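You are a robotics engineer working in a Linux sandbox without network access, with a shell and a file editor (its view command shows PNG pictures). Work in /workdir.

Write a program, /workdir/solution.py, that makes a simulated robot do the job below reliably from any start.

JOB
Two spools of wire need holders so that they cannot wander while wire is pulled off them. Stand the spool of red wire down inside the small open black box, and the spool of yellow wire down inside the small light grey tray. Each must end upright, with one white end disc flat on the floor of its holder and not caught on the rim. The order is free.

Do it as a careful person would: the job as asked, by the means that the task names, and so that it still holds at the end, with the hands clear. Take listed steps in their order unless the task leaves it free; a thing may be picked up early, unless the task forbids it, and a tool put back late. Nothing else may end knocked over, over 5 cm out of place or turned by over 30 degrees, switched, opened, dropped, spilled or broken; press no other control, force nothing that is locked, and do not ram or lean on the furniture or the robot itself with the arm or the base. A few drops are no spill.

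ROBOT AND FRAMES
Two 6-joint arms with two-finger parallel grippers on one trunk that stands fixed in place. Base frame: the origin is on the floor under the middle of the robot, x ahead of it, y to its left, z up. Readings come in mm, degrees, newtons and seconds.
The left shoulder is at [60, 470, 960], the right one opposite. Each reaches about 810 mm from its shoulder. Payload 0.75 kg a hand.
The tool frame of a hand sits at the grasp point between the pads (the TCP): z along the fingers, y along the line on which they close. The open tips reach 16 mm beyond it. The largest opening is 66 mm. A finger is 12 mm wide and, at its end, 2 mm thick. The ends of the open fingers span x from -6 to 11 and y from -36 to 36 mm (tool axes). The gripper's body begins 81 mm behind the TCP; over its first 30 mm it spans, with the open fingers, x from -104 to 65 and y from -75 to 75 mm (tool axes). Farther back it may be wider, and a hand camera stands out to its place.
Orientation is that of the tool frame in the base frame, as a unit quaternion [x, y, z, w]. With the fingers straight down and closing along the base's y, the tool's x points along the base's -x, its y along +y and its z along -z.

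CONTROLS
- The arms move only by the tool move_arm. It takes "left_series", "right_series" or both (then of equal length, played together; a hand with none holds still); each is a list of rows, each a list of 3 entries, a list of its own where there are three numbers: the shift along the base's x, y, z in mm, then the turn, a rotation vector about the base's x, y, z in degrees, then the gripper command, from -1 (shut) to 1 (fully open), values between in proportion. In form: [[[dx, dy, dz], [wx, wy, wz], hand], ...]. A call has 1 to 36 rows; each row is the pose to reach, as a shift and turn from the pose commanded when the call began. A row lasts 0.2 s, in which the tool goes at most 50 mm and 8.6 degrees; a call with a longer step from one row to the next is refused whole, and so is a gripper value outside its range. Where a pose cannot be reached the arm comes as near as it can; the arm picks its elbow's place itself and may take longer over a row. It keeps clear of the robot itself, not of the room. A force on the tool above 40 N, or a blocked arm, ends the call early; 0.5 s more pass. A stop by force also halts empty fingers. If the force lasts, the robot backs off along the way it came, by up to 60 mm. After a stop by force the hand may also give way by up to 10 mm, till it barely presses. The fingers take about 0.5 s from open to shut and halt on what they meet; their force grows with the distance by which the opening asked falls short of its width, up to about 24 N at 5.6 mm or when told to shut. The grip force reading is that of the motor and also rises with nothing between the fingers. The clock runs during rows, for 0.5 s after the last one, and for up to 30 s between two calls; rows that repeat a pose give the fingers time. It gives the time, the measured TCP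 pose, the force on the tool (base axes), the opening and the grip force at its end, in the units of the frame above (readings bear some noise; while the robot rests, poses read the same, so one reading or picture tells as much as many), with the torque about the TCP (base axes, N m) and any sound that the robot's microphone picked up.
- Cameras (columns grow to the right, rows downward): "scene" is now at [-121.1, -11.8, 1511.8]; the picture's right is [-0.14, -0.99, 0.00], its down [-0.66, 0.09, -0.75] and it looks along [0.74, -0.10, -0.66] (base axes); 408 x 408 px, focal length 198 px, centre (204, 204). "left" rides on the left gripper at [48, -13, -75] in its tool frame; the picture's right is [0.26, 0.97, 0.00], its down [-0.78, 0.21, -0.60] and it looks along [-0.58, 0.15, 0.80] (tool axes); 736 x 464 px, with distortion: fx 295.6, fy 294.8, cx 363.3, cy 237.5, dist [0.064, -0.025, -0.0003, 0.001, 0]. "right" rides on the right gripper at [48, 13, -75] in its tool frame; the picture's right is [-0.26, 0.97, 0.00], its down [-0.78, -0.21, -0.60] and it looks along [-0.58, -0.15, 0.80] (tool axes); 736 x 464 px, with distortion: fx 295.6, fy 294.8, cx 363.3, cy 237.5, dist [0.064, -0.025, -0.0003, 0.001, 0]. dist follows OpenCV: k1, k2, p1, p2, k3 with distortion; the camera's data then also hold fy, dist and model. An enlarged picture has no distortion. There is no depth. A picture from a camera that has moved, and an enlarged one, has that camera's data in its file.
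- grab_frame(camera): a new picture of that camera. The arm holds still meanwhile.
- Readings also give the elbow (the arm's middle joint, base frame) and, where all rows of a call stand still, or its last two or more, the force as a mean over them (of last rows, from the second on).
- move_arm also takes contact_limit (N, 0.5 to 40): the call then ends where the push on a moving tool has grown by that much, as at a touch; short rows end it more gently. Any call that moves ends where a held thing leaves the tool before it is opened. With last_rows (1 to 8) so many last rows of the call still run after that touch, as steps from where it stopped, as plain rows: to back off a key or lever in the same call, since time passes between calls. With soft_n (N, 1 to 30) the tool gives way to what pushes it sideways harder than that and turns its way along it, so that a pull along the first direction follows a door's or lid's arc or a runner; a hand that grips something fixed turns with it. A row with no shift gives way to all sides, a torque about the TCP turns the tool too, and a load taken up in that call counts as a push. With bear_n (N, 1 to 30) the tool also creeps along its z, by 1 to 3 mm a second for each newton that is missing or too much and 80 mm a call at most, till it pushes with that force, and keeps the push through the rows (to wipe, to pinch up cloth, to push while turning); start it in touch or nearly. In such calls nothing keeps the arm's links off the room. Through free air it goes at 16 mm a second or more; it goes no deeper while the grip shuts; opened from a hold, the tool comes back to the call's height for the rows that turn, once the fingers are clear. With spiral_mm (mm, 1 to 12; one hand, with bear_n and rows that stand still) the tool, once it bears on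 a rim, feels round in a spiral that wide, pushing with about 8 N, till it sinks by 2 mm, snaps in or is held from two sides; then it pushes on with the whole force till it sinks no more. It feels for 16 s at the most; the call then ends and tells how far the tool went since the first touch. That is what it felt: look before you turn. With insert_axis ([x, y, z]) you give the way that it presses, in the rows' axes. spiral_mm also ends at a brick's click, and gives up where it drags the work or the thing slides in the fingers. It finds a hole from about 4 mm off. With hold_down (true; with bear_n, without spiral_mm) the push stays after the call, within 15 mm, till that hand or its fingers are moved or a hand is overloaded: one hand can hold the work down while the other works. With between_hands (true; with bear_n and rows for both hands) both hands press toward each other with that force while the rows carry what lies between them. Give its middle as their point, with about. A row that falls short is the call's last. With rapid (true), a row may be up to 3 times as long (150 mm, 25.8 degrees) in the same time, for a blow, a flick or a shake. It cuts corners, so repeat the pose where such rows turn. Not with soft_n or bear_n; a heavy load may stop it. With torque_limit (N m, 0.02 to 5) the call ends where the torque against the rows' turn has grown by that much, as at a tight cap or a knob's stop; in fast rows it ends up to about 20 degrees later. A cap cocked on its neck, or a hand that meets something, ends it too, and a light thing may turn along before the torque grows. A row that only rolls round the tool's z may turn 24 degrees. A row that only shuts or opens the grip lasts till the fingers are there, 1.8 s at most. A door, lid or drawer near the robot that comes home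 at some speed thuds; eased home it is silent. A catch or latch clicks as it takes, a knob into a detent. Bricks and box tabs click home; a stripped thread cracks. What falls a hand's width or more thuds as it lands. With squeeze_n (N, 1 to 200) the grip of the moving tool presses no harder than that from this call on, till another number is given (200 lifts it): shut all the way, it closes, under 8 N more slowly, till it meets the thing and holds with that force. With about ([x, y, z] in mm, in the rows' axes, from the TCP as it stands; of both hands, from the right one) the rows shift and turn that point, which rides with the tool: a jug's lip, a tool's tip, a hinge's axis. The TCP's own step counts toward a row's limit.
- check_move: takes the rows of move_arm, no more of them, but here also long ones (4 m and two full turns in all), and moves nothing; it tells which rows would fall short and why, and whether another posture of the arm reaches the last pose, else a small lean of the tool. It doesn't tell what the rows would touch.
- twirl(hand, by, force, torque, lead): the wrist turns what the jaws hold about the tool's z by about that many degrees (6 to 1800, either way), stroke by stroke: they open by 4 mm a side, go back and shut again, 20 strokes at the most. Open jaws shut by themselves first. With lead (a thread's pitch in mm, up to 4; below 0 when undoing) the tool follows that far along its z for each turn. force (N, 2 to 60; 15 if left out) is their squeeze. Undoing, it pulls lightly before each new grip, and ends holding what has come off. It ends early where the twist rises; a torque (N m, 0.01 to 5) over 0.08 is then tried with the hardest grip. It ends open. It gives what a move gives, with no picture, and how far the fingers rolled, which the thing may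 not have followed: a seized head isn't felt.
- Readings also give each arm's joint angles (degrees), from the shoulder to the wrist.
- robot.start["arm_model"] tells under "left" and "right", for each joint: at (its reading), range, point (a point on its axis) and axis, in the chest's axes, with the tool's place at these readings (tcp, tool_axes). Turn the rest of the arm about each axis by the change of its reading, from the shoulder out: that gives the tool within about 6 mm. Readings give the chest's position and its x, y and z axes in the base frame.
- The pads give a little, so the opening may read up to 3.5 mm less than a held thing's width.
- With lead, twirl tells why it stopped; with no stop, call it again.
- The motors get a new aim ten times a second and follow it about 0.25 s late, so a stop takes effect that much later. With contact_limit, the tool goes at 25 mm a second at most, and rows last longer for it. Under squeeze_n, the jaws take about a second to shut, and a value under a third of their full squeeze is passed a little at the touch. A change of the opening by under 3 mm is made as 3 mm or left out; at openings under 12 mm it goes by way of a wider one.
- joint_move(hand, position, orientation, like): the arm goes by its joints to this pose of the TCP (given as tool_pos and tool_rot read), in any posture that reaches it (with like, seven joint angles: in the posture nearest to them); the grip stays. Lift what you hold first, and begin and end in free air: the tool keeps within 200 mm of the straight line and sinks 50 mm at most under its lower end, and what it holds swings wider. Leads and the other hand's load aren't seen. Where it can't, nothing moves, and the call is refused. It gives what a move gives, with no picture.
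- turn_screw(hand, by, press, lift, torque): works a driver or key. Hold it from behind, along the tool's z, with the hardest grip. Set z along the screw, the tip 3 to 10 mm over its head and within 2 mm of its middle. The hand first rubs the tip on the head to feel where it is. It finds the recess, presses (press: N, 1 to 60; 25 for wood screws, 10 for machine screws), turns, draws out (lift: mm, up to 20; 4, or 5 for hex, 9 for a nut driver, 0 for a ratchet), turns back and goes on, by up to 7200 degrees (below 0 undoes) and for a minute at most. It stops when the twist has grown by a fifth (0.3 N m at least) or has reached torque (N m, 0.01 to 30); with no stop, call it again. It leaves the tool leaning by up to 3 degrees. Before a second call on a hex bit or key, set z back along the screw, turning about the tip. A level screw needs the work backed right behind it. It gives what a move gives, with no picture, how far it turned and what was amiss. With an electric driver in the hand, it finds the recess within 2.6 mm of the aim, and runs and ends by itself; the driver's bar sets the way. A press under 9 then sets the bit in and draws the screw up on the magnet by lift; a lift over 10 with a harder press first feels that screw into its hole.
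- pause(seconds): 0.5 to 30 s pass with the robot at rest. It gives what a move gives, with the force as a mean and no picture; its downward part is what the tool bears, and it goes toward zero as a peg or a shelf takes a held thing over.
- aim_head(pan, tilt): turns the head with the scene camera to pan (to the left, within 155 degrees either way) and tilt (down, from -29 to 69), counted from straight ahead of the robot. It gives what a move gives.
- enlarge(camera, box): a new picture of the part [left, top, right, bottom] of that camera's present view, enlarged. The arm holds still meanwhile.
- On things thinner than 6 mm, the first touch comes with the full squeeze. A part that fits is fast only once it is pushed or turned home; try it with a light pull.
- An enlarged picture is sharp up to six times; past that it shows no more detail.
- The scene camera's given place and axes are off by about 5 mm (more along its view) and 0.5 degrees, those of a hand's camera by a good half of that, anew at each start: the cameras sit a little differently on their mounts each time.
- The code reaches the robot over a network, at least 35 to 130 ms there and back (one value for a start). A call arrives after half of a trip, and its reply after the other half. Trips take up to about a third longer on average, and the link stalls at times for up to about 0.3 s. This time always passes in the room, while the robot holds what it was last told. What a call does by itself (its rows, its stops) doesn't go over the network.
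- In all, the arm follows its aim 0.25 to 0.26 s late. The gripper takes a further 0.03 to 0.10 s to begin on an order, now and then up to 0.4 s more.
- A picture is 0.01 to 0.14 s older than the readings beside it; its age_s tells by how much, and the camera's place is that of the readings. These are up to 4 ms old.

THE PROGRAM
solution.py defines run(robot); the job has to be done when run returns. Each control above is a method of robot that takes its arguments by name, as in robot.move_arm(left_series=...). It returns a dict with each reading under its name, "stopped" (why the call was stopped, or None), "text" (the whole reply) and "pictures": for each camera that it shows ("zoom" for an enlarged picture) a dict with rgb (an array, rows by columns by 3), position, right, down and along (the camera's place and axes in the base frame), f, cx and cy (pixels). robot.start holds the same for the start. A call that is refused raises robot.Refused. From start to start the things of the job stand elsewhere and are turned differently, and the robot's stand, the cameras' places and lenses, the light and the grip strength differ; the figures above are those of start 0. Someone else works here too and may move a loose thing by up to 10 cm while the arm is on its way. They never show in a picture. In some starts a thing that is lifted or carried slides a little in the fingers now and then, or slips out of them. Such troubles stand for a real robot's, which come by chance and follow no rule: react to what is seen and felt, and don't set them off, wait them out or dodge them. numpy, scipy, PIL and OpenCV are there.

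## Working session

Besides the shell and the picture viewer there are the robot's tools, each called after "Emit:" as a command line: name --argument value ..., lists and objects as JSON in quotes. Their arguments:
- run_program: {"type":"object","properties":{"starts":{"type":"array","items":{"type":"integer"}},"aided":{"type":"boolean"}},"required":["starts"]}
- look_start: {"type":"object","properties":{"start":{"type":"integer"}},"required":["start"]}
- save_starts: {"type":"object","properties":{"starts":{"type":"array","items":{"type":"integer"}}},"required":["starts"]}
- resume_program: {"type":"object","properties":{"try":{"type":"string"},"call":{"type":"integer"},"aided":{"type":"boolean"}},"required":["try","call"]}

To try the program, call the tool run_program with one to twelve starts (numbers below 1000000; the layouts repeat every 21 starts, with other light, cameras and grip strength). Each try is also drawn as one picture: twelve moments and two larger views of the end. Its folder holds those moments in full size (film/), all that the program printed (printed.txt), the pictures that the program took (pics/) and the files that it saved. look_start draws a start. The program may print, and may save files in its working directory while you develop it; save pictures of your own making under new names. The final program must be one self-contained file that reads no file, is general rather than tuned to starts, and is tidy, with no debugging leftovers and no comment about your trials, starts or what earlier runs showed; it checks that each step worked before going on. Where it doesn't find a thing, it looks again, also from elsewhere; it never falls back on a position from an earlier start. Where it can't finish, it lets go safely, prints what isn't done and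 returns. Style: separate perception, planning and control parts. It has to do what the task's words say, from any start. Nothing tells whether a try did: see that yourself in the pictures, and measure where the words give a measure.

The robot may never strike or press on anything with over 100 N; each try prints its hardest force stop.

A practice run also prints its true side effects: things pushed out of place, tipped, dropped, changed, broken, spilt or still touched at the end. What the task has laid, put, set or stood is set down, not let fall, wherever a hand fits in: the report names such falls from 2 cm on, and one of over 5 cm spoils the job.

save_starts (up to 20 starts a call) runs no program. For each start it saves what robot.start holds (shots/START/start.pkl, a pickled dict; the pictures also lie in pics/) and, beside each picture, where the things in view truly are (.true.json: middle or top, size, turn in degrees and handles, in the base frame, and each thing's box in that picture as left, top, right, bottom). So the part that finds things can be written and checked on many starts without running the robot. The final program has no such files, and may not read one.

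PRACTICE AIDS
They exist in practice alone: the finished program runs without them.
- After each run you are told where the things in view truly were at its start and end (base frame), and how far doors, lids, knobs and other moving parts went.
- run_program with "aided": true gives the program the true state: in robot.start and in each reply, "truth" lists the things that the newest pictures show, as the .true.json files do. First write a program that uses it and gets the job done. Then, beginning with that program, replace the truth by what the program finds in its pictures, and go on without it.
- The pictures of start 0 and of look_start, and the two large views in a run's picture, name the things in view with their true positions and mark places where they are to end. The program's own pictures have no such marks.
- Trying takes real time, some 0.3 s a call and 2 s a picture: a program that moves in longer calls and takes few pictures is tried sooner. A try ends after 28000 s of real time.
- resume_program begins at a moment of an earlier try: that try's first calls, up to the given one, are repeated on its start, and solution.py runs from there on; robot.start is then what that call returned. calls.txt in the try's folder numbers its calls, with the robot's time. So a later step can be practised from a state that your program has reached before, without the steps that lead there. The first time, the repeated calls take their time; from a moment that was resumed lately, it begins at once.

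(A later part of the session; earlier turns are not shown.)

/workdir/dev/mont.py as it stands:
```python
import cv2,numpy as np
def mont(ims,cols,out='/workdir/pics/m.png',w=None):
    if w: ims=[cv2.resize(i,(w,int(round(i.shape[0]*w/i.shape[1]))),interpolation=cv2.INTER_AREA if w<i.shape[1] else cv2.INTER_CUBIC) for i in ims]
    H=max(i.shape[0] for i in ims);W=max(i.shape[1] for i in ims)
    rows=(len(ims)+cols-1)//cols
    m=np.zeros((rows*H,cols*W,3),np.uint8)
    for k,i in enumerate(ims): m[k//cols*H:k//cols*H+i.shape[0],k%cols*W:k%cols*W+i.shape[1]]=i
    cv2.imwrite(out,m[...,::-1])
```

```bash
cd /workdir/runs/007_start3; ls . ov film pics | head -120; cat log.txt | cut -c1-260
```

```text
.:
calls.txt
film
film.png
log.txt
ov
pics
printed.txt
recs.pkl
solution.py

film:
00_0s.png
01_1s.png
02_17s.png
03_24s.png
04_36s.png
05_42s.png
06_57s.png
07_64s.png
08_74s.png
09_79s.png
10_93s.png
11_93s.png

ov:
007.jpg
009.jpg
011.jpg
013.jpg
016.jpg
018.jpg
020.jpg
022.jpg
024.jpg
026.jpg
028.jpg
030.jpg
033.jpg
038.jpg
040.jpg
042.jpg
044.jpg
046.jpg
048.jpg
050.jpg
052.jpg
054.jpg
057.jpg
059.jpg
061.jpg
063.jpg
065.jpg
068.jpg

pics:
000_left.json
000_left.png
000_right.json
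000_right.png
000_scene.json
000_scene.png
002_scene.json
002_scene.png
006_zoom.json
006_zoom.png
008_left.json
008_left.png
011_left.json
011_left.png
013_left.json
013_left.png
015_left.json
015_left.png
019_left.json
019_left.png
021_left.json
021_left.png
024_left.json
024_left.png
026_left.json
026_left.png
028_left.json
028_left.png
031_left.json
031_left.png
033_left.json
033_left.png
035_left.json
035_left.png
039_left.json
039_left.png
043_zoom.json
043_zoom.png
046_right.json
046_right.png
048_right.json
048_right.png
050_right.json
050_right.png
052_right.json
052_right.png
055_right.json
055_right.png
057_right.json
057_right.png
059_right.json
059_right.png
062_right.json
062_right.png
064_right.json
064_right.png
068_right.json
068_right.png
070_right.json
070_right.png
073_right.json
073_right.png
075_right.json
075_right.png
[3 5.3]   move left 16 to [ 248.4  382.3 1015.7] err [-1.6  2.3  5.7 -0.6 -0.3 -0. ] dq [-25.5  -39.05  49.43   0.02 -11.01 -25.53] qerr [-0.79 -1.05 -0.36  0.42  0.85 -0.84] band [0.11 0.82 0.42 0.14 0.25 0.17] gap 65.9 
[4 10.7]   move right 23 to [ 249.5 -381.5 1018.8] err [-0.5 -1.5  8.8  0.9 -0.6  0.1] dq [-36.33 -52.67  70.78   0.05 -18.86 -36.22] qerr [-0.84 -1.06 -0.95  0.56  1.16 -1.  ] band [0.11 0.82 0.46 0.15 0.36 0.16] gap 65.9 
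[5 10.7] scene {'red': array([355.5, 198.5, 798. ]), 'yellow': array([326.3, -39.2, 798. ])} {'red': (array([478., 144., 790.]), 146.2246799941751), 'yellow': (array([ 421. , -145.8,  780. ]), 15.420935801060516)}
[5 10.7] plan red left 0.0 -42.6 -97.97 3.6
[6 15.4]   move left 16 to [350.5 199.3 846.4] err [-7.3  2.9 -8.6  0.6  1.1 -0.1] dq [ 18.01  48.18 -21.02  -0.44 -26.6  -24.53] qerr [ 0.21  0.48  1.23  0.47 -0.46 -0.17] band [0.07 0.63 0.72 0.16 0.18 0.16] gap 65.9 
[7 15.4] search 0.97
[7 15.4] fit Spool sup 0.99 n 128 d [-8.2 10.4  0.9 -1.2  2.6  0. ] sd [0.1 0.1 0.2 0.5 0.3 8. ]
[8 16.9]   move left 3 to [345.  209.3 822.6] err [-6.7  1.5 -2.5  0.1  1.  -0. ] dq [-2.18  1.72  2.32  2.91 -4.06 -3.93] qerr [ 0.14 -0.13  0.89  0.84  0.1  -0.44] band [0.11 0.66 0.52 0.05 0.19 0.14] gap 65.9 
[9 16.9] fit Spool sup 0.97 n 132 d [ 1.1 -0.5  0.5 -0.  -0.1  0. ] sd [0.1 0.1 0.1 0.2 0.2 1. ]
[9 16.9] pick miss 24.0 [-7.1 -3.8 21.1]
[10 18.8]   move left 5 to [352.  205.9 823.6] err [-0.7 -1.4 -2.1 -0.2  0.5 -0.1] dq [-0.24  0.1  -0.99 -0.69 -0.19  0.19] qerr [ 0.02  0.45 -0.24  0.53  0.07 -0.39] band [0.11 0.6  0.48 0.09 0.2  0.24] gap 65.9 
[11 18.8] fit Spool sup 1.00 n 132 d [-0.  -0.4 -0.1 -0.1  0.  -0. ] sd [0.1 0.1 0.1 0.2 0.2 1. ]
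[11 18.8] pick miss 24.0 [ 0.2 -1.3 22.1]
[12 20.2]   move left 3 to [351.3 207.1 799.9] err [-1.4  0.1 -1.6 -0.1  0.2 -0. ] dq [ 0.1   2.65  0.92 -0.51 -3.78  0.38] qerr [ 0.01  0.11  0.24  0.3  -0.22 -0.26] band [0.11 0.58 0.44 0.1  0.19 0.28] gap 65.9 
[13 20.2] fit Spool sup 0.97 n 120 d [ 0.3  0.5 -0.2  0.1 -0.2 -0. ] sd [0.1 0.1 0.1 0.2 0.2 1. ]
[13 20.2] pick miss 0.0 [-1.  -1.4 -1.4]
[14 21.7] gap 54.3
[15 23.9]   move left 7 to [349.4 208.2 843.8] err [-1.8  0.6 -6.1  0.1  0.7  0.1] dq [-0.   -6.08 -2.06 -0.39  8.16  0.61] qerr [-0.06  0.78  0.2   0.4  -0.3  -0.19] band [0.1  0.91 0.47 0.13 0.24 0.3 ] gap 54.3 
[16 23.9] held Spool sup 0.96 n 109 d [-0.7 -1.3  0.7 -0.1  0.1  0. ] sd [0.1 0.1 0.1 0.2 0.2 3. ]
[17 28.5]   move left 19 to [477.3 142.3 844.2] err [-0.5 -0.1 -5.   0.9  1.3  0.2] dq [ -3.35  23.73 -43.29  -1.31  18.95 -57.36] qerr [ 0.03  1.58 -1.92  0.01  1.97  0.34] band [0.1  0.54 0.21 0.13 0.12 0.35] gap 54.3 
[18 28.5] held Spool sup 0.97 n 110 d [-0.  -0.   0.   0.1  0.  -0. ] sd [0.1 0.1 0.1 0.2 0.2 3. ]
[18 28.5] search 0.91
[18 28.5] fit Holder sup 1.00 n 57 d [-5.3 10.9  0.3 -1.1  0.7  3.1] sd [0.2 0.1 0.2 1.7 0.6 0.2]
[18 28.5] place [-8.6  7.3 14.6] 2.22 -4.71 [ 1.6 -0.  -0.1] 54.3
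[19 30.7]   move left 6 to [471.2 152.8 831.3] err [-2.5 -0.7 -4.4  0.8  0.9 -0.3] dq [-1.06 -1.33  4.26  0.9  -2.64 -1.38] qerr [ 0.27  0.96 -0.86 -0.13  1.13  0.09] band [0.13 0.95 0.38 0.15 0.26 0.36] gap 54.3 
[20 30.7] held Spool sup 0.98 n 111 d [ 0. -0. -0. -0.  0.  0.] sd [0.1 0.1 0.1 0.2 0.2 3. ]
[20 30.7] fit Holder sup 1.00 n 70 d [ 0.5  0.4  0.2  0.2 -0.3  0.1] sd [0.2 0.2 0.4 0.5 0.6 0.1]
[20 30.7] place [3.2 2.3 1.6] 3.39 0.27 [ 1.6 -0.  -0.1] 54.3
[21 32.4]   move left 4 to [472.4 152.4 834.1] err [-1.7 -1.7  0.2  0.3  0.7  0. ] dq [-0.33 -1.39  2.02  0.13 -2.6  -0.5 ] qerr [ 0.18  0.44 -0.84  0.19  1.1   0.15] band [0.14 1.05 0.49 0.13 0.36 0.37] gap 54.3 
[22 32.4] held Spool sup 0.98 n 111 d [-0.  0.  0.  0. -0. -0.] sd [0.1 0.1 0.1 0.2 0.2 3. ]
[22 32.4] fit Holder sup 1.00 n 71 d [-0.1 -0.2 -0.4 -0.2 -0.   0.1] sd [0.2 0.2 0.4 0.5 0.6 0.1]
[22 32.4] place [1.1 2.1 4.7] 2.3 0.52 [ 1.6 -0.  -0.1] 54.3
[23 34.1]   move left 4 to [472.  153.5 834.8] err [-1.8 -0.7  1.3  0.2  0.3 -0.2] dq [-0.25 -0.85  1.69  0.06 -2.05 -0.4 ] qerr [ 0.15 -0.1  -0.08  0.07  0.48  0.02] band [0.15 1.04 0.5  0.12 0.4  0.37] gap 54.3 
[24 34.1] held Spool sup 0.97 n 110 d [-0. -0. -0.  0. -0. -0.] sd [0.1 0.1 0.1 0.1 0.2 3. ]
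[24 34.1] fit Holder sup 1.00 n 70 d [ 0.3 -0.1  0.3 -0.2 -0.1 -0. ] sd [0.2 0.2 0.4 0.5 0.6 0.1]
[24 34.1] place [1.8 1.5 5.1] 1.58 1.09 [ 1.6 -0.  -0.1] 54.3
[25 35.8]   move left 4 to [473.1 153.6 834.3] err [-0.8 -0.7  0.6 -0.1  0.2 -0. ] dq [-0.24 -0.38  0.91  0.17 -1.44 -0.19] qerr [ 0.01 -0.   -0.1   0.29  0.21 -0.15] band [0.15 1.04 0.51 0.1  0.41 0.36] gap 54.3 
[26 35.8] held Spool sup 0.97 n 110 d [ 0. -0.  0.  0.  0. -0.] sd [0.1 0.1 0.1 0.1 0.2 3. ]
[26 35.8] fit Holder sup 1.00 n 70 d [-0.2 -0.2 -0.2 -0.3  0.   0.2] sd [0.2 0.2 0.4 0.5 0.6 0.1]
[26 35.8] place [0.3 1.  4.8] 0.91 1.61 [ 1.6 -0.  -0.1] 54.3
[27 37.7]   move left 5 to [473.5 154.3 826.1] err [-0.1 -0.2  3.5 -0.4  0.2  0. ] dq [-0.11  0.76  0.98  0.05 -1.98 -0.23] qerr [-0.12 -0.39  0.02  0.41  0.24 -0.27] band [0.15 1.16 0.51 0.08 0.42 0.35] gap 54.3 
[28 37.7] held Spool sup 0.96 n 109 d [-0.  -0.  -0.1 -0.1 -0.  -0. ] sd [0.1 0.1 0.1 0.1 0.2 3. ]
[28 37.7] fit Holder sup 1.00 n 67 d [ 0.2 -0.7  0.4 -0.3  0.   0.3] sd [0.2 0.2 0.4 0.5 0.6 0.1]
[28 37.7] place [ 0.5  0.  -3.9] 0.63 2.55 [ 1.6 -0.  -0.1] 54.3
[29 40.2]   move left 8 to [471.3 155.3 802.3] err [-2.1  1.   1.2  0.3  0.3  0. ] dq [ 0.09  2.3   0.82 -0.15 -3.02 -0.1 ] qerr [ 0.07 -0.27  0.26 -0.09  0.44  0.13] band [0.15 1.16 0.51 0.08 0.42 0.35] gap 54.3 
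[30 40.2] held Spool sup 0.98 n 110 d [ 0.  -0.  -0.  -0.1  0.1  0. ] sd [0.1 0.1 0.1 0.1 0.2 3. ]
[30 40.2] fit Holder sup 0.96 n 72 d [-0.2  0.3 -1.6 -0.9  0.7  0. ] sd [0.2 0.2 0.4 0.5 0.6 0.1]
[30 40.2] place [  2.8  -0.2 -26.1] 1.56 2.38 [ 1.5  0.  -0. ] 54.3
[32 43.9]   move left 7 to [471.7 155.1 850.3] err [-1.   0.4  3.3 -0.1  0.2  0.4] dq [-0.01 -3.77 -2.17 -0.13  5.99  0.44] qerr [-0.05 -0.46  0.19  0.21  0.28  0.33] band [0.16 1.07 0.54 0.1  0.39 0.29] gap 65.9 
[33 43.9] final Spool sup 1.00 n 108 d [ 0.9  1.8 -0.2  0.4 -0.7 -0. ] sd [0.1 0.1 0.3 0.7 0.7 3. ]
[33 43.9] final Holder sup 1.00 n 108 d [ 0.8  1.7  0.8  0.6 -0.6 -0.6] sd [0.1 0.2 0.3 0.3 0.4 0.1]
[33 43.9] seated [  2.6  -0.3 -27.1] 1.36
[34 45.4]   move left 3 to [472.6 157.6 880. ] err [ 0.9  2.5 -0.5  0.4  0.2  0.5] dq [-0.01 -2.   -2.39 -0.07  4.41  0.29] qerr [-0.2   0.12 -0.12 -0.22  0.34  0.35] band [0.13 1.09 0.53 0.08 0.35 0.24] gap 65.9 
[35 51.4]   move left 26 to [ 249.4  381.  1018.2] err [-0.6  1.   7.7 -0.6 -2.6  0.3] dq [-15.03 -65.19  58.78   1.05   6.4   82.7 ] qerr [ 0.13 -2.29  0.11 -0.35 -0.5   0.41] band [0.15 0.65 0.51 0.11 0.4  0.19] gap 65.9 
[36 51.4] scene {'red': array([478.3, 146. , 798. ]), 'yellow': array([326.3, -39.2, 798. ])} {'red': (array([478.2, 144.1, 790. ]), 146.3311550742795), 'yellow': (array([ 421. , -145.8,  780. ]), 15.28147936009678)}
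[36 51.4] plan yellow right 0.0 58.28 41.92 0.0
[37 57.2]   move right 21 to [319.8 -41.2 841.4] err [ -8.1  -4.5 -13.6  -1.2   1.6   0.2] dq [ 33.8   66.1  -51.44  -0.58 -13.81 -24.32] qerr [ 0.24  0.76  1.44  0.74 -0.37 -0.19] band [0.07 0.52 0.72 0.18 0.42 0.15] gap 65.9 
[38 57.2] search 0.97
[38 57.2] fit Spool sup 1.00 n 135 d [-1.4 -0.9 -3.1 -2.5 -0.2  0. ] sd [0.1 0.1 0.2 0.2 0.4 8. ]
[39 58.7]   move right 3 to [323.2 -35.4 818.8] err [-3.1  0.2 -2.2  0.2  0.5  0. ] dq [ 0.53  3.44 -2.14 -2.29 -1.12  1.58] qerr [ 0.11 -0.01  0.48  0.55 -0.35 -0.13] band [0.07 0.52 0.72 0.2  0.37 0.18] gap 65.9 
[40 58.7] fit Spool sup 1.00 n 133 d [ 0.4 -0.3  0.1  0.  -0.1  0. ] sd [0.1 0.1 0.2 0.2 0.2 1. ]
[40 58.7] pick miss 24.0 [-1.5  3.2 21.7]
[41 60.4]   move right 4 to [322.9 -35.7 818.7] err [-3.8  0.1 -2.4  0.2  0.6 -0. ] dq [-0.14 -0.   -0.48 -0.6   0.38  0.1 ] qerr [ 0.13  0.02  0.46  0.67 -0.25 -0.12] band [0.11 0.52 0.72 0.22 0.4  0.2 ] gap 65.9 
[42 60.4] fit Spool sup 1.00 n 133 d [ 0. -0. -0. -0. -0. -0.] sd [0.1 0.1 0.2 0.2 0.2 1. ]
[42 60.4] pick miss 24.0 [-1.9  3.3 21.7]
[43 62.0]   move right 4 to [325.3 -37.2 818.8] err [-1.4 -1.4 -2.3 -0.1  0.2 -0.2] dq [-0.12 -0.   -0.49 -0.69  0.28  0.14] qerr [ 0.    0.    0.48  0.14 -0.25  0.19] band [0.11 0.52 0.72 0.22 0.43 0.18] gap 65.9 
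[44 62.0] fit Spool sup 0.99 n 133 d [-0.2 -0.1  0.3  0.  -0.  -0. ] sd [0.1 0.1 0.2 0.2 0.2 1. ]
[44 62.0] pick miss 24.0 [-1.7  0.3 21.5]
[45 63.5]   move right 3 to [324.  -39.5 794.4] err [-2.5 -3.6 -3.  -0.2  0.5 -0.1] dq [ 0.05  2.08  0.56 -0.29 -3.02  0.03] qerr [-0.08 -0.19  1.03  0.29 -0.34 -0.13] band [0.12 0.54 0.46 0.22 0.39 0.19] gap 65.9 
[46 63.5] fit Spool sup 0.99 n 127 d [-0.1 -0.2 -0.1  0.1  0.  -0. ] sd [0.1 0.1 0.1 0.2 0.2 1. ]
[46 63.5] pick miss 0.0 [-4.1  0.3 -2.9]
[47 65.2]   move right 4 to [324.9 -36.5 794.4] err [-1.5 -0.4 -3.   0.3  0.2  0. ] dq [ 0.03  0.02 -0.7  -0.19  0.    0.03] qerr [ 0.02  0.05  0.53  0.29 -0.65 -0.13] band [0.12 0.54 0.51 0.22 0.33 0.2 ] gap 65.9 
[48 65.2] fit Spool sup 0.99 n 125 d [ 0.1  0.  -0.  -0.1 -0.   0. ] sd [0.1 0.1 0.1 0.2 0.2 1. ]
[48 65.2] pick miss 0.0 [-1.2  1.1 -2.9]
[49 66.8]   move right 4 to [323.4 -37.1 794.3] err [-3.1 -1.  -3.  -0.1  0.4 -0. ] dq [-0.   -0.   -0.62 -0.35  0.73  0.13] qerr [ 0.13  0.06  0.54  0.29 -0.27  0.05] band [0.11 0.53 0.55 0.22 0.35 0.2 ] gap 65.9 
[50 66.8] fit Spool sup 0.98 n 124 d [ 0.   0.1 -0.2  0.  -0.1 -0. ] sd [0.1 0.1 0.1 0.2 0.2 1. ]
[50 66.8] pick miss 0.0 [-2.6  2.  -2.8]
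[51 68.5]   move right 4 to [324.1 -37.6 795.9] err [-2.4 -1.6 -1.2 -0.4  0.4  0. ] dq [-0.14 -0.   -0.61 -0.26  0.31  0.  ] qerr [ 0.08  0.03  0.2   0.16  0.38 -0.01] band [0.12 0.53 0.56 0.22 0.32 0.2 ] gap 65.9 
[52 68.5] fit Spool sup 0.98 n 125 d [ 0.3  0.   0.2 -0.  -0.  -0. ] sd [0.1 0.1 0.1 0.2 0.2 1. ]
[52 68.5] pick miss 0.0 [-2.8  1.4 -1.4]
[53 70.2]   move right 4 to [326.  -36.1 795.8] err [-0.7 -0.2 -1.5  0.2  0.1 -0.1] dq [-0.09  0.01 -0.33 -0.21 -0.25  0.03] qerr [-0.01  0.02  0.28  0.19 -0.35  0.01] band [0.12 0.53 0.58 0.22 0.29 0.19] gap 65.9 
[54 70.2] fit Spool sup 0.98 n 125 d [-0.3 -0.1 -0.1  0.   0.  -0. ] sd [0.1 0.1 0.1 0.2 0.2 1. ]
[54 70.2] pick miss 0.0 [-0.3  0.3 -1.4]
[55 71.7] gap 55.1
[56 73.6]   move right 6 to [324.3 -40.1 833. ] err [ -2.6  -4.  -12.8  -1.1   1.   -0.1] dq [-0.   -4.41 -2.11  0.09  6.5  -0.26] qerr [-0.1   1.15  0.55  0.32 -0.2  -0.09] band [0.11 1.03 0.61 0.16 0.31 0.18] gap 55.1 
[57 73.6] held Spool sup 0.99 n 113 d [-0.3  0.  -0.  -0.1  0.1 -0. ] sd [0.1 0.1 0.1 0.2 0.2 3. ]
[58 76.9]   move right 12 to [ 422.  -145.3  841.7] err [-1.  -1.4 -4.1 -0.3  0.4  0.2] dq [-16.24  -5.66   7.69  -0.67  -4.18   0.49] qerr [-0.07  0.39  0.17  0.09 -0.03 -0.23] band [0.1  1.11 0.58 0.16 0.3  0.2 ] gap 55.1 
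[59 76.9] held Spool sup 0.93 n 106 d [ 0.  0. -0. -0.  0.  0.] sd [0.1 0.1 0.1 0.2 0.2 3. ]
[59 76.9] search 0.64
[59 76.9] fit Holder sup 1.00 n 69 d [-3.5  2.8  0.9 -0.1  0.3  2.4] sd [0.2 0.5 0.9 3.6 1.2 0.1]
[59 76.9] place [ 0.6 -4.9 25. ] 0.23 0.21 [ 2.8 -0.1  0.6] 55.1
[60 79.3]   move right 7 to [ 418.5 -142.   824.1] err [-1.3 -0.9  1.4  0.1  0.2 -0.1] dq [ 0.47  2.03  0.34  0.15 -2.21  0.52] qerr [-0.04 -0.34  0.31  0.18  0.13 -0.07] band [0.11 1.26 0.54 0.14 0.31 0.21] gap 55.1 
[61 79.3] held Spool sup 0.98 n 112 d [-0.  -0.   0.   0.1 -0.1 -0. ] sd [0.1 0.1 0.1 0.2 0.2 3. ]
[61 79.3] fit Holder sup 1.00 n 68 d [ 0.2 -0.   0.5  0.3 -0.8 -0.1] sd [0.1 0.1 0.3 0.7 0.4 0.1]
[61 79.3] place [-2.  -0.4  7.1] 1.29 4.7 [ 2.8 -0.1  0.6] 55.1
[62 81.4]   move right 6 to [ 419.2 -141.8  808.6] err [-0.4 -0.7 -1.5  0.2  0.3 -0.1] dq [ 0.17  1.27  0.67 -0.56 -2.46  0.4 ] qerr [-0.14  0.08  0.18  0.33 -0.16 -0.15] band [0.13 1.24 0.52 0.16 0.3  0.22] gap 55.1 
[63 81.4] held Spool sup 0.98 n 112 d [ 0.   0.  -0.1 -0.  -0.1 -0. ] sd [0.1 0.1 0.1 0.2 0.2 3. ]
[63 81.4] fit Holder sup 0.96 n 64 d [ 0.3 -0.1  0.7  0.3 -0.8  0.1] sd [0.1 0.1 0.3 0.7 0.4 0.1]
[63 81.4] place [-1.2 -0.3 -9.2] 1.59 4.83 [ 2.8 -0.1  0.7] 55.1
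[64 83.3]   move right 5 to [ 419.  -140.8  799.6] err [-0.6  0.5  0.7  0.1  0.2  0.3] dq [ 0.21  0.64  0.93 -0.61 -2.31  0.45] qerr [-0.01 -0.06 -0.04  0.29  0.15 -0.45] band [0.13 1.24 0.52 0.16 0.3  0.22] gap 55.1 
[65 83.3] held Spool sup 0.98 n 112 d [ 0.  -0.  -0.1 -0.   0.1 -0. ] sd [0.1 0.1 0.1 0.2 0.2 3. ]
[65 83.3] fit Holder sup 0.76 n 60 d [ 1.3  0.3 -0.9 -0.4  1.1  0. ] sd [0.1 0.2 0.3 0.7 0.5 0.1]
[65 83.3] place [ -1.6   0.9 -17.4] 0.24 4.23 [ 2.7 -0.1  0.7] 55.1
[67 87.0]   move right 7 to [ 420.  -138.4  848.3] err [ 0.9  2.2  4.1  0.1 -0.3  0.5] dq [-0.03 -4.29 -1.81  0.2   6.1  -0.33] qerr [ 0.15 -0.13 -0.63 -0.09  0.49 -0.28] band [0.16 1.21 0.4  0.17 0.24 0.16] gap 65.9 
[68 87.0] final Spool sup 0.97 n 105 d [-0.5  0.3 -0.6 -0.2  1.1  0. ] sd [0.1 0.1 0.4 0.7 0.7 3. ]
[68 87.0] final Holder sup 1.00 n 118 d [-1.4 -0.1 -0.9 -0.1  0.9 -0. ] sd [0.1 0.1 0.2 0.4 0.3 0.1]
[68 87.0] seated [ -1.2   1.  -17.2] 0.03
[69 88.4]   move right 3 to [ 421.5 -136.8  880.3] err [ 1.5  1.6  2.   0.  -0.1 -0.3] dq [ 0.02 -2.37 -2.    0.03  4.32 -0.16] qerr [ 0.02  0.25 -0.85 -0.    0.56  0.22] band [0.15 1.25 0.28 0.17 0.19 0.19] gap 65.9 
[70 93.0]   move right 19 to [ 252.6 -382.4 1022.5] err [ 2.6 -2.4 14.2  0.8 -2.5 -0.4] dq [-16.   -59.51  48.45  -0.16  11.32  26.22] qerr [-0.41 -1.92 -1.36 -0.52  0.72  0.04] band [0.08 0.88 0.5  0.12 0.12 0.19] gap 65.9 
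[71 93.0] scene {'red': array([478.3, 146. , 798. ]), 'yellow': array([ 421.9, -145.6,  798. ])} {'red': (array([478.2, 144.1, 790. ]), 146.33278005227749), 'yellow': (array([ 420.9, -145.9,  780. ]), 15.299128666759788)}
```

View /workdir/runs/007_start3/film.png

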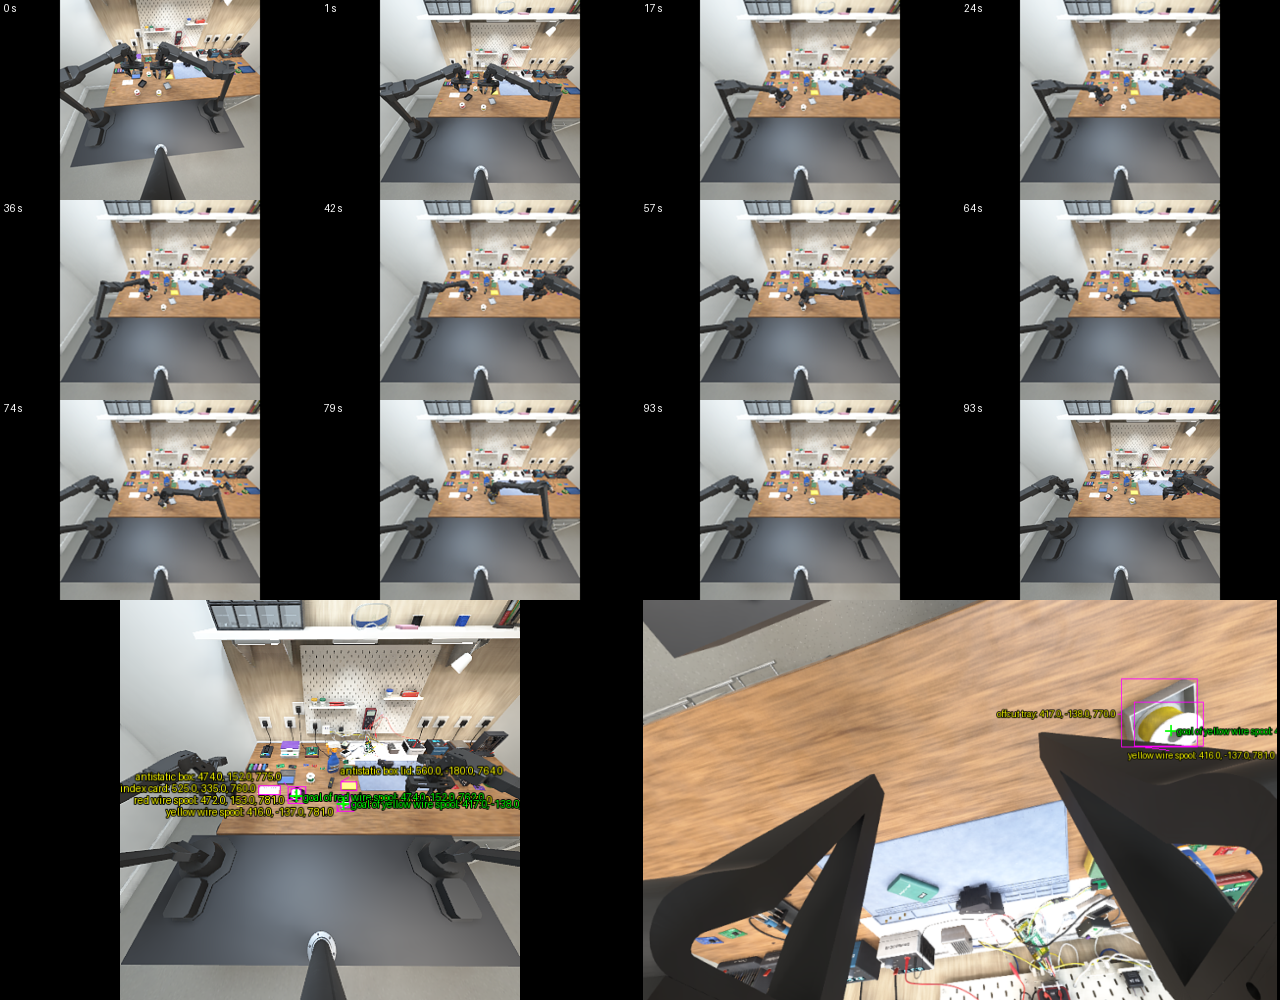

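```bash
cd /workdir/dev; cat > ovm.py <<'E'
import sys,glob,cv2
from mont import mont
run=sys.argv[1];sel=sys.argv[2:]
fs=sorted(glob.glob(f'/workdir/runs/{run}/ov/*.jpg'))
if sel: fs=[f for f in fs if str(int(f[-7:-4])) in sel]
ims=[]
for f in fs:
    im=cv2.imread(f)[...,::-1].copy();cv2.putText(im,f[-7:-4],(5,25),0,0.9,(255,255,0),2);ims.append(im)
n=len(ims);cols=1 if n==1 else 2 if n<=4 else 3 if n<=9 else 4
mont(ims,cols,w=min(900,1600//cols))
E
python3 ovm.py 007_start3 7 13 16 18 26 30 33 59 65
```

```text
(no output)
```

View /workdir/pics/m.png

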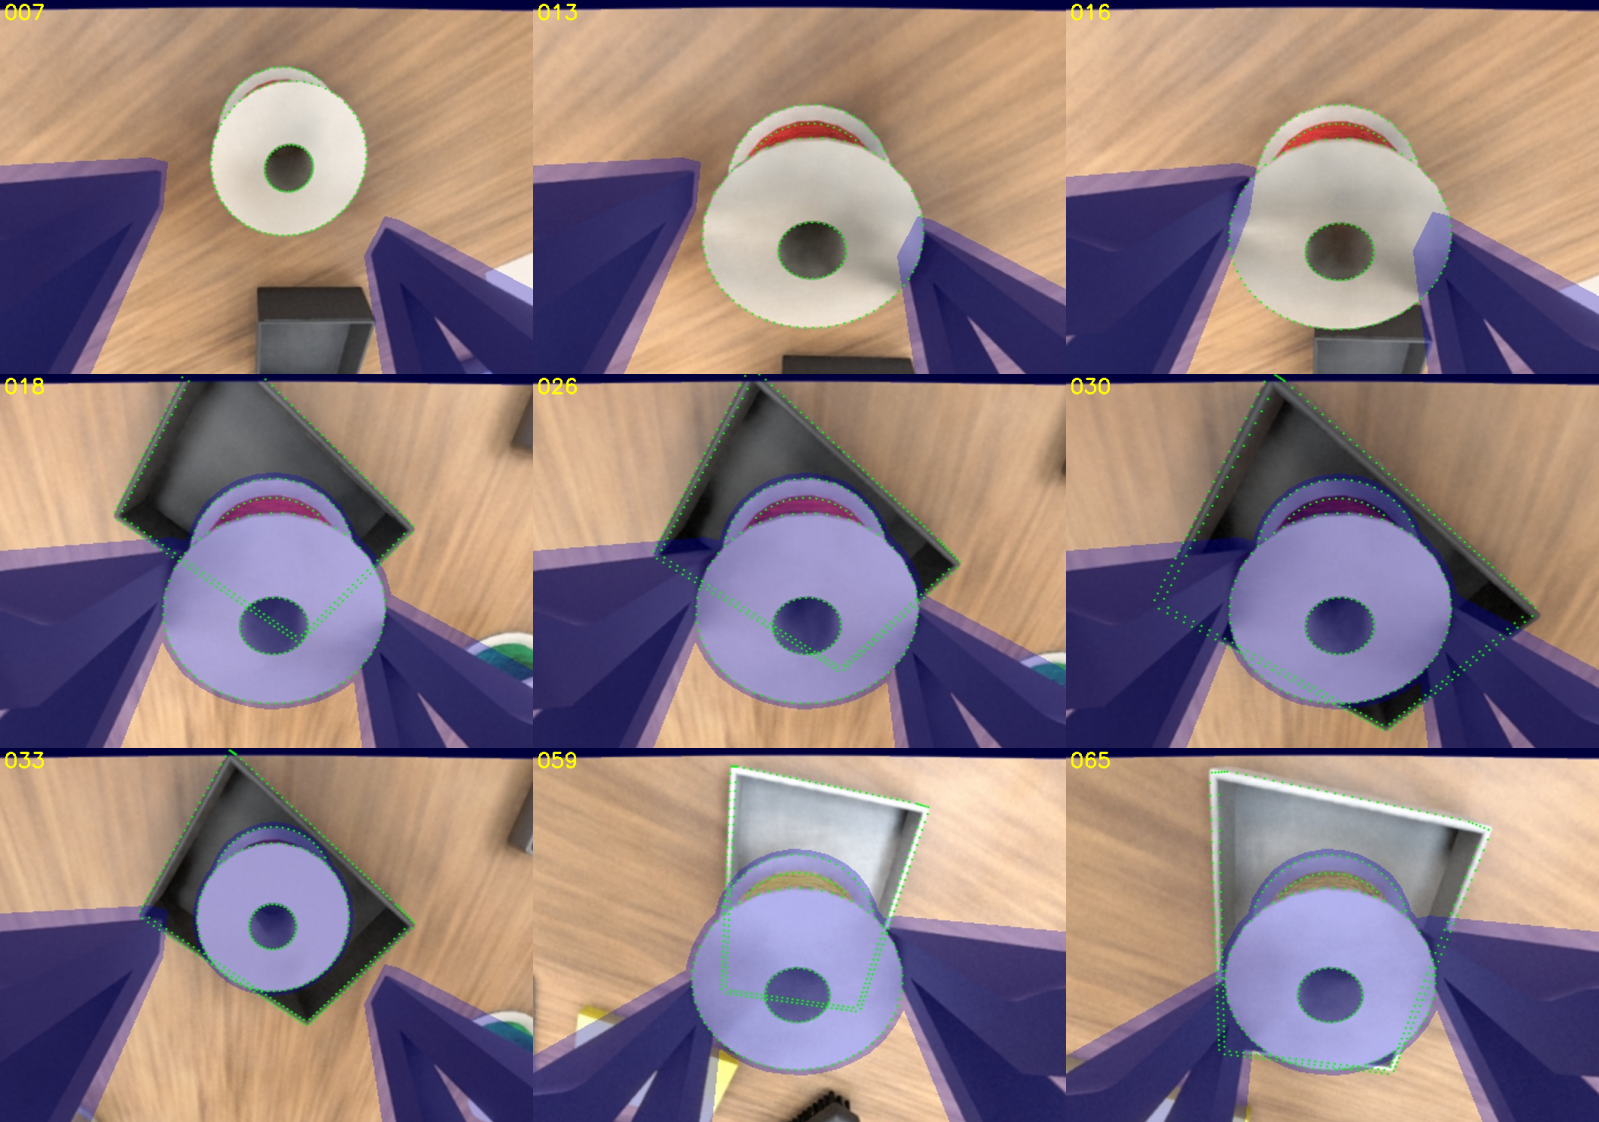

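Emit:
run_program --starts '[0,1,2,4,5,6,7,8,9,10]' --aided true

```text
start 0: the program ran to its end; ended at 116 s after 78 calls; force stops 0; side effects: none; picture: runs/008_start0/film.png
truly, at the start (base frame, mm): red wire spool middle [426.0, 179.0, 779.0], turned 85.0 degrees; antistatic box top [568.0, 145.0, 762.0], turned -142.0 degrees; yellow wire spool middle [510.0, 23.0, 779.0], turned 119.0 degrees; offcut tray top [528.0, -206.0, 762.0], turned -178.0 degrees; antistatic box middle [568.0, 145.0, 775.0], turned -142.0 degrees; offcut tray middle [528.0, -206.0, 770.0], turned -178.0 degrees
truly, at the end (base frame, mm): red wire spool middle [572.0, 143.0, 781.0], turned 88.0 degrees; antistatic box top [569.0, 144.0, 762.0], turned -142.0 degrees; yellow wire spool middle [527.0, -203.0, 781.0], turned 113.0 degrees; offcut tray top [528.0, -206.0, 762.0], turned -178.0 degrees; cable offcut middle [523.0, 430.0, 762.0], turned -90.0 degrees; cable offcut middle [553.0, 430.0, 762.0], turned -90.0 degrees; offcut tray middle [528.0, -206.0, 770.0], turned -178.0 degrees
truly, parts that move: flux remover spray trigger turns from 0 (shut) to 20 (open) degrees: -0 at the start, -0 to -0 on the way, -0 at the end
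red it is not where it was
done

start 1: the program ran to its end; ended at 86 s after 59 calls; force stops 0; side effects: spool red tipped; picture: runs/008_start1/film.png
truly, at the start (base frame, mm): red wire spool middle [348.0, 184.0, 779.0], turned -88.0 degrees; antistatic box top [510.0, 219.0, 762.0], turned 27.0 degrees; yellow wire spool middle [323.0, -40.0, 779.0], turned 57.0 degrees; offcut tray top [487.0, -85.0, 762.0], turned 76.0 degrees; antistatic box middle [510.0, 219.0, 775.0], turned 27.0 degrees; offcut tray middle [487.0, -85.0, 770.0], turned 76.0 degrees; index card middle [575.0, 335.0, 760.0], turned -90.0 degrees; antistatic brush middle [620.0, -65.0, 773.0], turned -15.0 degrees; cable offcut middle [443.0, 480.0, 762.0], turned -90.0 degrees; antistatic box lid middle [610.0, -180.0, 764.0], turned -90.0 degrees; ink pad middle [690.0, 235.0, 768.0], turned -90.0 degrees; flux remover spray trigger middle [745.0, -46.0, 940.0], turned to -0.0 degrees (shut 0.0, open 20.0); green wire spool middle [665.0, 70.0, 779.0], turned -90.0 degrees; rubber stamp middle [690.0, 350.0, 799.0], turned -90.0 degrees; flux remover spray middle [755.0, -75.0, 872.0], turned -70.0 degrees
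truly, at the end (base frame, mm): red wire spool middle [424.0, 181.0, 788.0], turned -67.0 degrees; antistatic box top [511.0, 219.0, 762.0], turned 27.0 degrees; yellow wire spool middle [487.0, -86.0, 781.0], turned 31.0 degrees; offcut tray top [487.0, -85.0, 762.0], turned 76.0 degrees; antistatic box middle [511.0, 219.0, 775.0], turned 27.0 degrees; index card middle [575.0, 335.0, 760.0], turned -90.0 degrees
truly, parts that move: flux remover spray trigger turns from 0 (shut) to 20 (open) degrees: -0 at the start, -0 to -0 on the way, -0 at the end
red it is not where it was
red the spool is not in the fingers
no plan

start 2: the program ran to its end; ended at 101 s after 72 calls; force stops 0; side effects: none; picture: runs/008_start2/film.png
truly, at the start (base frame, mm): red wire spool middle [355.0, 170.0, 779.0], turned -48.0 degrees; antistatic box top [464.0, 87.0, 762.0], turned 70.0 degrees; yellow wire spool middle [271.0, -58.0, 779.0], turned 13.0 degrees; offcut tray top [454.0, -65.0, 762.0], turned -126.0 degrees; antistatic box middle [464.0, 87.0, 775.0], turned 70.0 degrees; offcut tray middle [454.0, -65.0, 770.0], turned -126.0 degrees; antistatic brush middle [570.0, -115.0, 773.0], turned -15.0 degrees; index card middle [525.0, 285.0, 760.0], turned -90.0 degrees; antistatic box lid middle [560.0, -230.0, 764.0], turned -90.0 degrees; flux remover spray trigger middle [694.0, -96.0, 940.0], turned to -0.0 degrees (shut 0.0, open 20.0); cable offcut middle [393.0, 430.0, 762.0], turned -90.0 degrees; ink pad middle [640.0, 185.0, 768.0], turned -90.0 degrees; green wire spool middle [615.0, 20.0, 779.0], turned -90.0 degrees; cable offcut middle [423.0, 430.0, 762.0], turned -90.0 degrees; cable offcut middle [453.0, 430.0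, 762.0], turned -90.0 degrees; rubber stamp middle [640.0, 300.0, 799.0], turned -90.0 degrees
truly, at the end (base frame, mm): red wire spool middle [464.0, 86.0, 781.0], turned -50.0 degrees; antistatic box top [464.0, 87.0, 762.0], turned 70.0 degrees; yellow wire spool middle [452.0, -64.0, 781.0], turned -3.0 degrees; offcut tray top [454.0, -65.0, 762.0], turned -126.0 degrees; index card middle [525.0, 285.0, 760.0], turned -90.0 degrees; antistatic box lid middle [560.0, -230.0, 764.0], turned -90.0 degrees; antistatic box middle [464.0, 87.0, 775.0], turned 70.0 degrees
truly, parts that move: flux remover spray trigger turns from 0 (shut) to 20 (open) degrees: -0 at the start, -0 to -0 on the way, -0 at the end
red it is not where it was
done

start 4: the program ran to its end; ended at 130 s after 111 calls; force stops 0; side effects: none; picture: runs/008_start4/film.png
truly, at the start (base frame, mm): red wire spool middle [358.0, 163.0, 779.0], turned -74.0 degrees; antistatic box top [364.0, 45.0, 762.0], turned 23.0 degrees; yellow wire spool middle [314.0, -173.0, 779.0], turned -38.0 degrees; offcut tray top [444.0, -82.0, 762.0], turned 1.0 degrees; antistatic box middle [364.0, 45.0, 775.0], turned 23.0 degrees; offcut tray middle [444.0, -82.0, 770.0], turned 1.0 degrees; antistatic brush middle [570.0, -115.0, 773.0], turned -15.0 degrees; antistatic box lid middle [560.0, -230.0, 764.0], turned -90.0 degrees; index card middle [525.0, 285.0, 760.0], turned -90.0 degrees; flux remover spray trigger middle [695.0, -96.0, 940.0], turned to -0.0 degrees (shut 0.0, open 20.0); green wire spool middle [615.0, 20.0, 779.0], turned -90.0 degrees; cable offcut middle [393.0, 430.0, 762.0], turned -90.0 degrees; ink pad middle [640.0, 185.0,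 768.0], turned -90.0 degrees; flux remover spray middle [705.0, -125.0, 872.0], turned -70.0 degrees; rubber stamp middle [640.0, 300.0, 799.0], turned -90.0 degrees; sponge middle [685.0, -235.0, 776.0]
truly, at the end (base frame, mm): red wire spool middle [376.0, 29.0, 781.0], turned -73.0 degrees; antistatic box top [375.0, 31.0, 762.0], turned 20.0 degrees; yellow wire spool middle [445.0, -82.0, 781.0], turned -36.0 degrees; offcut tray top [444.0, -82.0, 762.0], turned 1.0 degrees; index card middle [525.0, 285.0, 760.0], turned -90.0 degrees; antistatic box lid middle [560.0, -230.0, 764.0], turned -90.0 degrees; offcut tray middle [444.0, -82.0, 770.0], turned 1.0 degrees; antistatic box middle [375.0, 31.0, 775.0], turned 20.0 degrees
truly, parts that move: flux remover spray trigger turns from 0 (shut) to 20 (open) degrees: -0 at the start, -0 to -0 on the way, -0 at the end
red the spool did not go down
done

start 5: the program ran to its end; ended at 117 s after 87 calls; force stops 0; side effects: none; picture: runs/008_start5/film.png
truly, at the start (base frame, mm): red wire spool middle [351.0, 152.0, 779.0], turned -90.0 degrees; antistatic box top [529.0, 136.0, 762.0], turned 167.0 degrees; yellow wire spool middle [307.0, -149.0, 779.0], turned 137.0 degrees; offcut tray top [490.0, -142.0, 762.0], turned -176.0 degrees; offcut tray middle [490.0, -142.0, 770.0], turned -176.0 degrees; antistatic box middle [529.0, 136.0, 775.0], turned 167.0 degrees; antistatic brush middle [620.0, -115.0, 773.0], turned -15.0 degrees; antistatic box lid middle [610.0, -230.0, 764.0], turned -90.0 degrees; index card middle [575.0, 285.0, 760.0], turned -90.0 degrees; green wire spool middle [665.0, 20.0, 779.0], turned -90.0 degrees; cable offcut middle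 [443.0, 430.0, 762.0], turned -90.0 degrees; flux remover spray trigger middle [744.0, -96.0, 940.0], turned to -0.0 degrees (shut 0.0, open 20.0); ink pad middle [690.0, 185.0, 768.0], turned -90.0 degrees
truly, at the end (base frame, mm): red wire spool middle [528.0, 135.0, 781.0], turned -117.0 degrees; antistatic box top [529.0, 136.0, 762.0], turned 167.0 degrees; yellow wire spool middle [489.0, -140.0, 781.0], turned 121.0 degrees; offcut tray top [490.0, -142.0, 762.0], turned -176.0 degrees; cable offcut middle [503.0, 430.0, 762.0], turned -90.0 degrees; offcut tray middle [490.0, -142.0, 770.0], turned -176.0 degrees; index card middle [575.0, 285.0, 760.0], turned -90.0 degrees; antistatic box middle [529.0, 136.0, 775.0], turned 167.0 degrees
truly, parts that move: flux remover spray trigger turns from 0 (shut) to 20 (open) degrees: -0 at the start, -0 to -0 on the way, -0 at the end
red the spool is not in the fingers
done

start 6: the program ran to its end; ended at 98 s after 72 calls; force stops 0; side effects: none; picture: runs/008_start6/film.png
truly, at the start (base frame, mm): red wire spool middle [334.0, 41.0, 779.0], turned 4.0 degrees; antistatic box top [429.0, 115.0, 762.0], turned 68.0 degrees; yellow wire spool middle [252.0, -48.0, 779.0], turned 149.0 degrees; offcut tray top [376.0, -198.0, 762.0], turned 75.0 degrees; offcut tray middle [376.0, -198.0, 770.0], turned 75.0 degrees; antistatic box lid middle [560.0, -230.0, 764.0], turned -90.0 degrees; antistatic box middle [429.0, 115.0, 775.0], turned 68.0 degrees; antistatic brush middle [570.0, -115.0, 773.0], turned -15.0 degrees; sponge middle [685.0, -235.0, 776.0]; flux remover spray middle [705.0, -125.0, 872.0], turned -70.0 degrees; index card middle [525.0, 285.0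, 760.0], turned -90.0 degrees; green wire spool middle [615.0, 20.0, 779.0], turned -90.0 degrees; ink pad middle [640.0, 185.0, 768.0], turned -90.0 degrees; cable offcut middle [393.0, 430.0, 762.0], turned -90.0 degrees; cable offcut middle [423.0, 430.0, 762.0], turned -90.0 degrees; cable offcut middle [453.0, 430.0, 762.0], turned -90.0 degrees
truly, at the end (base frame, mm): red wire spool middle [429.0, 115.0, 781.0], turned 12.0 degrees; antistatic box top [429.0, 115.0, 762.0], turned 68.0 degrees; yellow wire spool middle [376.0, -198.0, 781.0], turned 128.0 degrees; offcut tray top [376.0, -198.0, 762.0], turned 75.0 degrees; offcut tray middle [376.0, -198.0, 770.0], turned 75.0 degrees; index card middle [525.0, 285.0, 760.0], turned -90.0 degrees; antistatic box middle [429.0, 115.0, 775.0], turned 68.0 degrees; antistatic box lid middle [560.0, -230.0, 764.0], turned -90.0 degrees
truly, parts that move: flux remover spray trigger turns from 0 (shut) to 20 (open) degrees: -0 at the start, -0 to -0 on the way, -0 at the end
yellow it is not where it was
done

start 7: the program ran to its end; ended at 106 s after 70 calls; force stops 0; side effects: none; picture: runs/008_start7/film.png
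truly, at the start (base frame, mm): red wire spool middle [456.0, 232.0, 779.0], turned 87.0 degrees; antistatic box top [391.0, 114.0, 762.0], turned -156.0 degrees; yellow wire spool middle [333.0, -61.0, 779.0], turned -81.0 degrees; offcut tray top [482.0, -92.0, 762.0], turned 41.0 degrees; antistatic box middle [391.0, 114.0, 775.0], turned -156.0 degrees; offcut tray middle [482.0, -92.0, 770.0], turned 41.0 degrees; antistatic brush middle [620.0, -65.0, 773.0], turned -15.0 degrees; index card middle [575.0, 335.0, 760.0], turned -90.0 degrees; antistatic box lid middle [610.0, -180.0, 764.0], turned -90.0 degrees
truly, at the end (base frame, mm): red wire spool middle [391.0, 114.0, 781.0], turned 76.0 degrees; antistatic box top [391.0, 114.0, 762.0], turned -156.0 degrees; yellow wire spool middle [480.0, -92.0, 781.0], turned -87.0 degrees; offcut tray top [482.0, -92.0, 762.0], turned 41.0 degrees; antistatic box middle [391.0, 114.0, 775.0], turned -156.0 degrees; index card middle [575.0, 335.0, 760.0], turned -90.0 degrees; offcut tray middle [482.0, -92.0, 770.0], turned 41.0 degrees
truly, parts that move: flux remover spray trigger turns from 0 (shut) to 20 (open) degrees: -0 at the start, -0 to -0 on the way, -0 at the end
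yellow it is not where it was
done

start 8: the program ran to its end; ended at 93 s after 65 calls; force stops 0; side effects: none; picture: runs/008_start8/film.png
truly, at the start (base frame, mm): red wire spool middle [392.0, 75.0, 779.0], turned 107.0 degrees; antistatic box top [543.0, 173.0, 762.0], turned -1.0 degrees; yellow wire spool middle [388.0, -79.0, 779.0], turned -140.0 degrees; offcut tray top [504.0, -32.0, 762.0], turned 79.0 degrees; antistatic box middle [543.0, 173.0, 775.0], turned -1.0 degrees; offcut tray middle [504.0, -32.0, 770.0], turned 79.0 degrees; index card middle [575.0, 335.0, 760.0], turned -90.0 degrees; cable offcut middle [443.0, 480.0, 762.0], turned -90.0 degrees; cable offcut middle [473.0, 480.0, 762.0], turned -90.0 degrees; ink pad middle [690.0, 235.0, 768.0], turned -90.0 degrees; antistatic box lid middle [610.0, -180.0, 764.0], turned -90.0 degrees; antistatic brush middle [620.0, -65.0, 773.0], turned -15.0 degrees; rubber stamp middle [690.0, 350.0, 799.0], turned -90.0 degrees; green wire spool middle [665.0, 70.0, 779.0], turned -90.0 degrees; flux remover spray trigger middle [745.0, -46.0, 940.0], turned to -0.0 degrees (shut 0.0, open 20.0)
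truly, at the end (base frame, mm): red wire spool middle [543.0, 172.0, 781.0], turned 90.0 degrees; antistatic box top [543.0, 173.0, 762.0], turned -1.0 degrees; yellow wire spool middle [503.0, -33.0, 781.0], turned -148.0 degrees; offcut tray top [504.0, -32.0, 762.0], turned 79.0 degrees; index card middle [575.0, 335.0, 760.0], turned -90.0 degrees; antistatic box middle [543.0, 173.0, 775.0], turned -1.0 degrees
truly, parts that move: flux remover spray trigger turns from 0 (shut) to 20 (open) degrees: -0 at the start, -0 to -0 on the way, -0 at the end
done

start 9: the program ran to its end; ended at 165 s after 130 calls; force stops 0; side effects: none; picture: runs/008_start9/film.png
truly, at the start (base frame, mm): red wire spool middle [348.0, 153.0, 779.0], turned -53.0 degrees; antistatic box top [454.0, 93.0, 762.0], turned -174.0 degrees; yellow wire spool middle [412.0, -73.0, 779.0], turned -57.0 degrees; offcut tray top [487.0, -179.0, 762.0], turned 74.0 degrees; antistatic box middle [454.0, 93.0, 775.0], turned -174.0 degrees; offcut tray middle [487.0, -179.0, 770.0], turned 74.0 degrees; antistatic brush middle [620.0, -115.0, 773.0], turned -15.0 degrees; index card middle [575.0, 285.0, 760.0], turned -90.0 degrees; antistatic box lid middle [610.0, -230.0, 764.0], turned -90.0 degrees; green wire spool middle [665.0, 20.0, 779.0], turned -90.0 degrees; cable offcut middle [443.0, 430.0, 762.0], turned -90.0 degrees; ink pad middle [690.0, 185.0, 768.0], turned -90.0 degrees; flux remover spray trigger middle [744.0, -96.0, 940.0], turned to -0.0 degrees (shut 0.0, open 20.0); cable offcut middle [473.0, 430.0, 762.0], turned -90.0 degrees
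truly, at the end (base frame, mm): red wire spool middle [456.0, 89.0, 781.0], turned -69.0 degrees; antistatic box top [457.0, 89.0, 762.0], turned -175.0 degrees; yellow wire spool middle [487.0, -180.0, 781.0], turned -65.0 degrees; offcut tray top [487.0, -179.0, 762.0], turned 74.0 degrees; cable offcut middle [503.0, 430.0, 762.0], turned -90.0 degrees; offcut tray middle [487.0, -179.0, 770.0], turned 74.0 degrees; index card middle [575.0, 285.0, 760.0], turned -90.0 degrees; antistatic box middle [457.0, 89.0, 775.0], turned -175.0 degrees
truly, parts that move: flux remover spray trigger turns from 0 (shut) to 20 (open) degrees: -0 at the start, -0 to -0 on the way, -0 at the end
red the spool is not in the fingers
red the spool did not go down
yellow it is not where it was
done

start 10: the program ran to its end; ended at 161 s after 116 calls; force stops 0; side effects: none; picture: runs/008_start10/film.png
truly, at the start (base frame, mm): red wire spool middle [281.0, 57.0, 779.0], turned -134.0 degrees; antistatic box top [486.0, 120.0, 762.0], turned 62.0 degrees; yellow wire spool middle [362.0, -111.0, 779.0], turned 100.0 degrees; offcut tray top [459.0, -23.0, 762.0], turned -80.0 degrees; antistatic box middle [486.0, 120.0, 775.0], turned 62.0 degrees; offcut tray middle [459.0, -23.0, 770.0], turned -80.0 degrees; green wire spool middle [615.0, 70.0, 779.0], turned -90.0 degrees; index card middle [525.0, 335.0, 760.0], turned -90.0 degrees; ink pad middle [640.0, 235.0, 768.0], turned -90.0 degrees; antistatic brush middle [570.0, -65.0, 773.0], turned -15.0 degrees; antistatic box lid middle [560.0, -180.0, 764.0], turned -90.0 degrees; flux remover spray trigger middle [695.0, -46.0, 940.0], turned to -0.0 degrees (shut 0.0, open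 20.0); rubber stamp middle [640.0, 350.0, 799.0], turned -90.0 degrees; cable offcut middle [393.0, 480.0, 762.0], turned -90.0 degrees; cable offcut middle [423.0, 480.0, 762.0], turned -90.0 degrees; cable offcut middle [453.0, 480.0, 762.0], turned -90.0 degrees
truly, at the end (base frame, mm): red wire spool middle [488.0, 118.0, 781.0], turned -85.0 degrees; antistatic box top [487.0, 120.0, 762.0], turned 62.0 degrees; yellow wire spool middle [459.0, -24.0, 781.0], turned 102.0 degrees; offcut tray top [459.0, -23.0, 762.0], turned -80.0 degrees; index card middle [525.0, 335.0, 760.0], turned -90.0 degrees; antistatic box middle [487.0, 120.0, 775.0], turned 62.0 degrees; antistatic box lid middle [560.0, -180.0, 764.0], turned -90.0 degrees
truly, parts that move: flux remover spray trigger turns from 0 (shut) to 20 (open) degrees: -0 at the start, -0 to -0 on the way, -0 at the end
red it is not where it was
red the spool is not in the fingers
yellow the spool is not in the fingers
yellow the spool is not in the fingers
done
```

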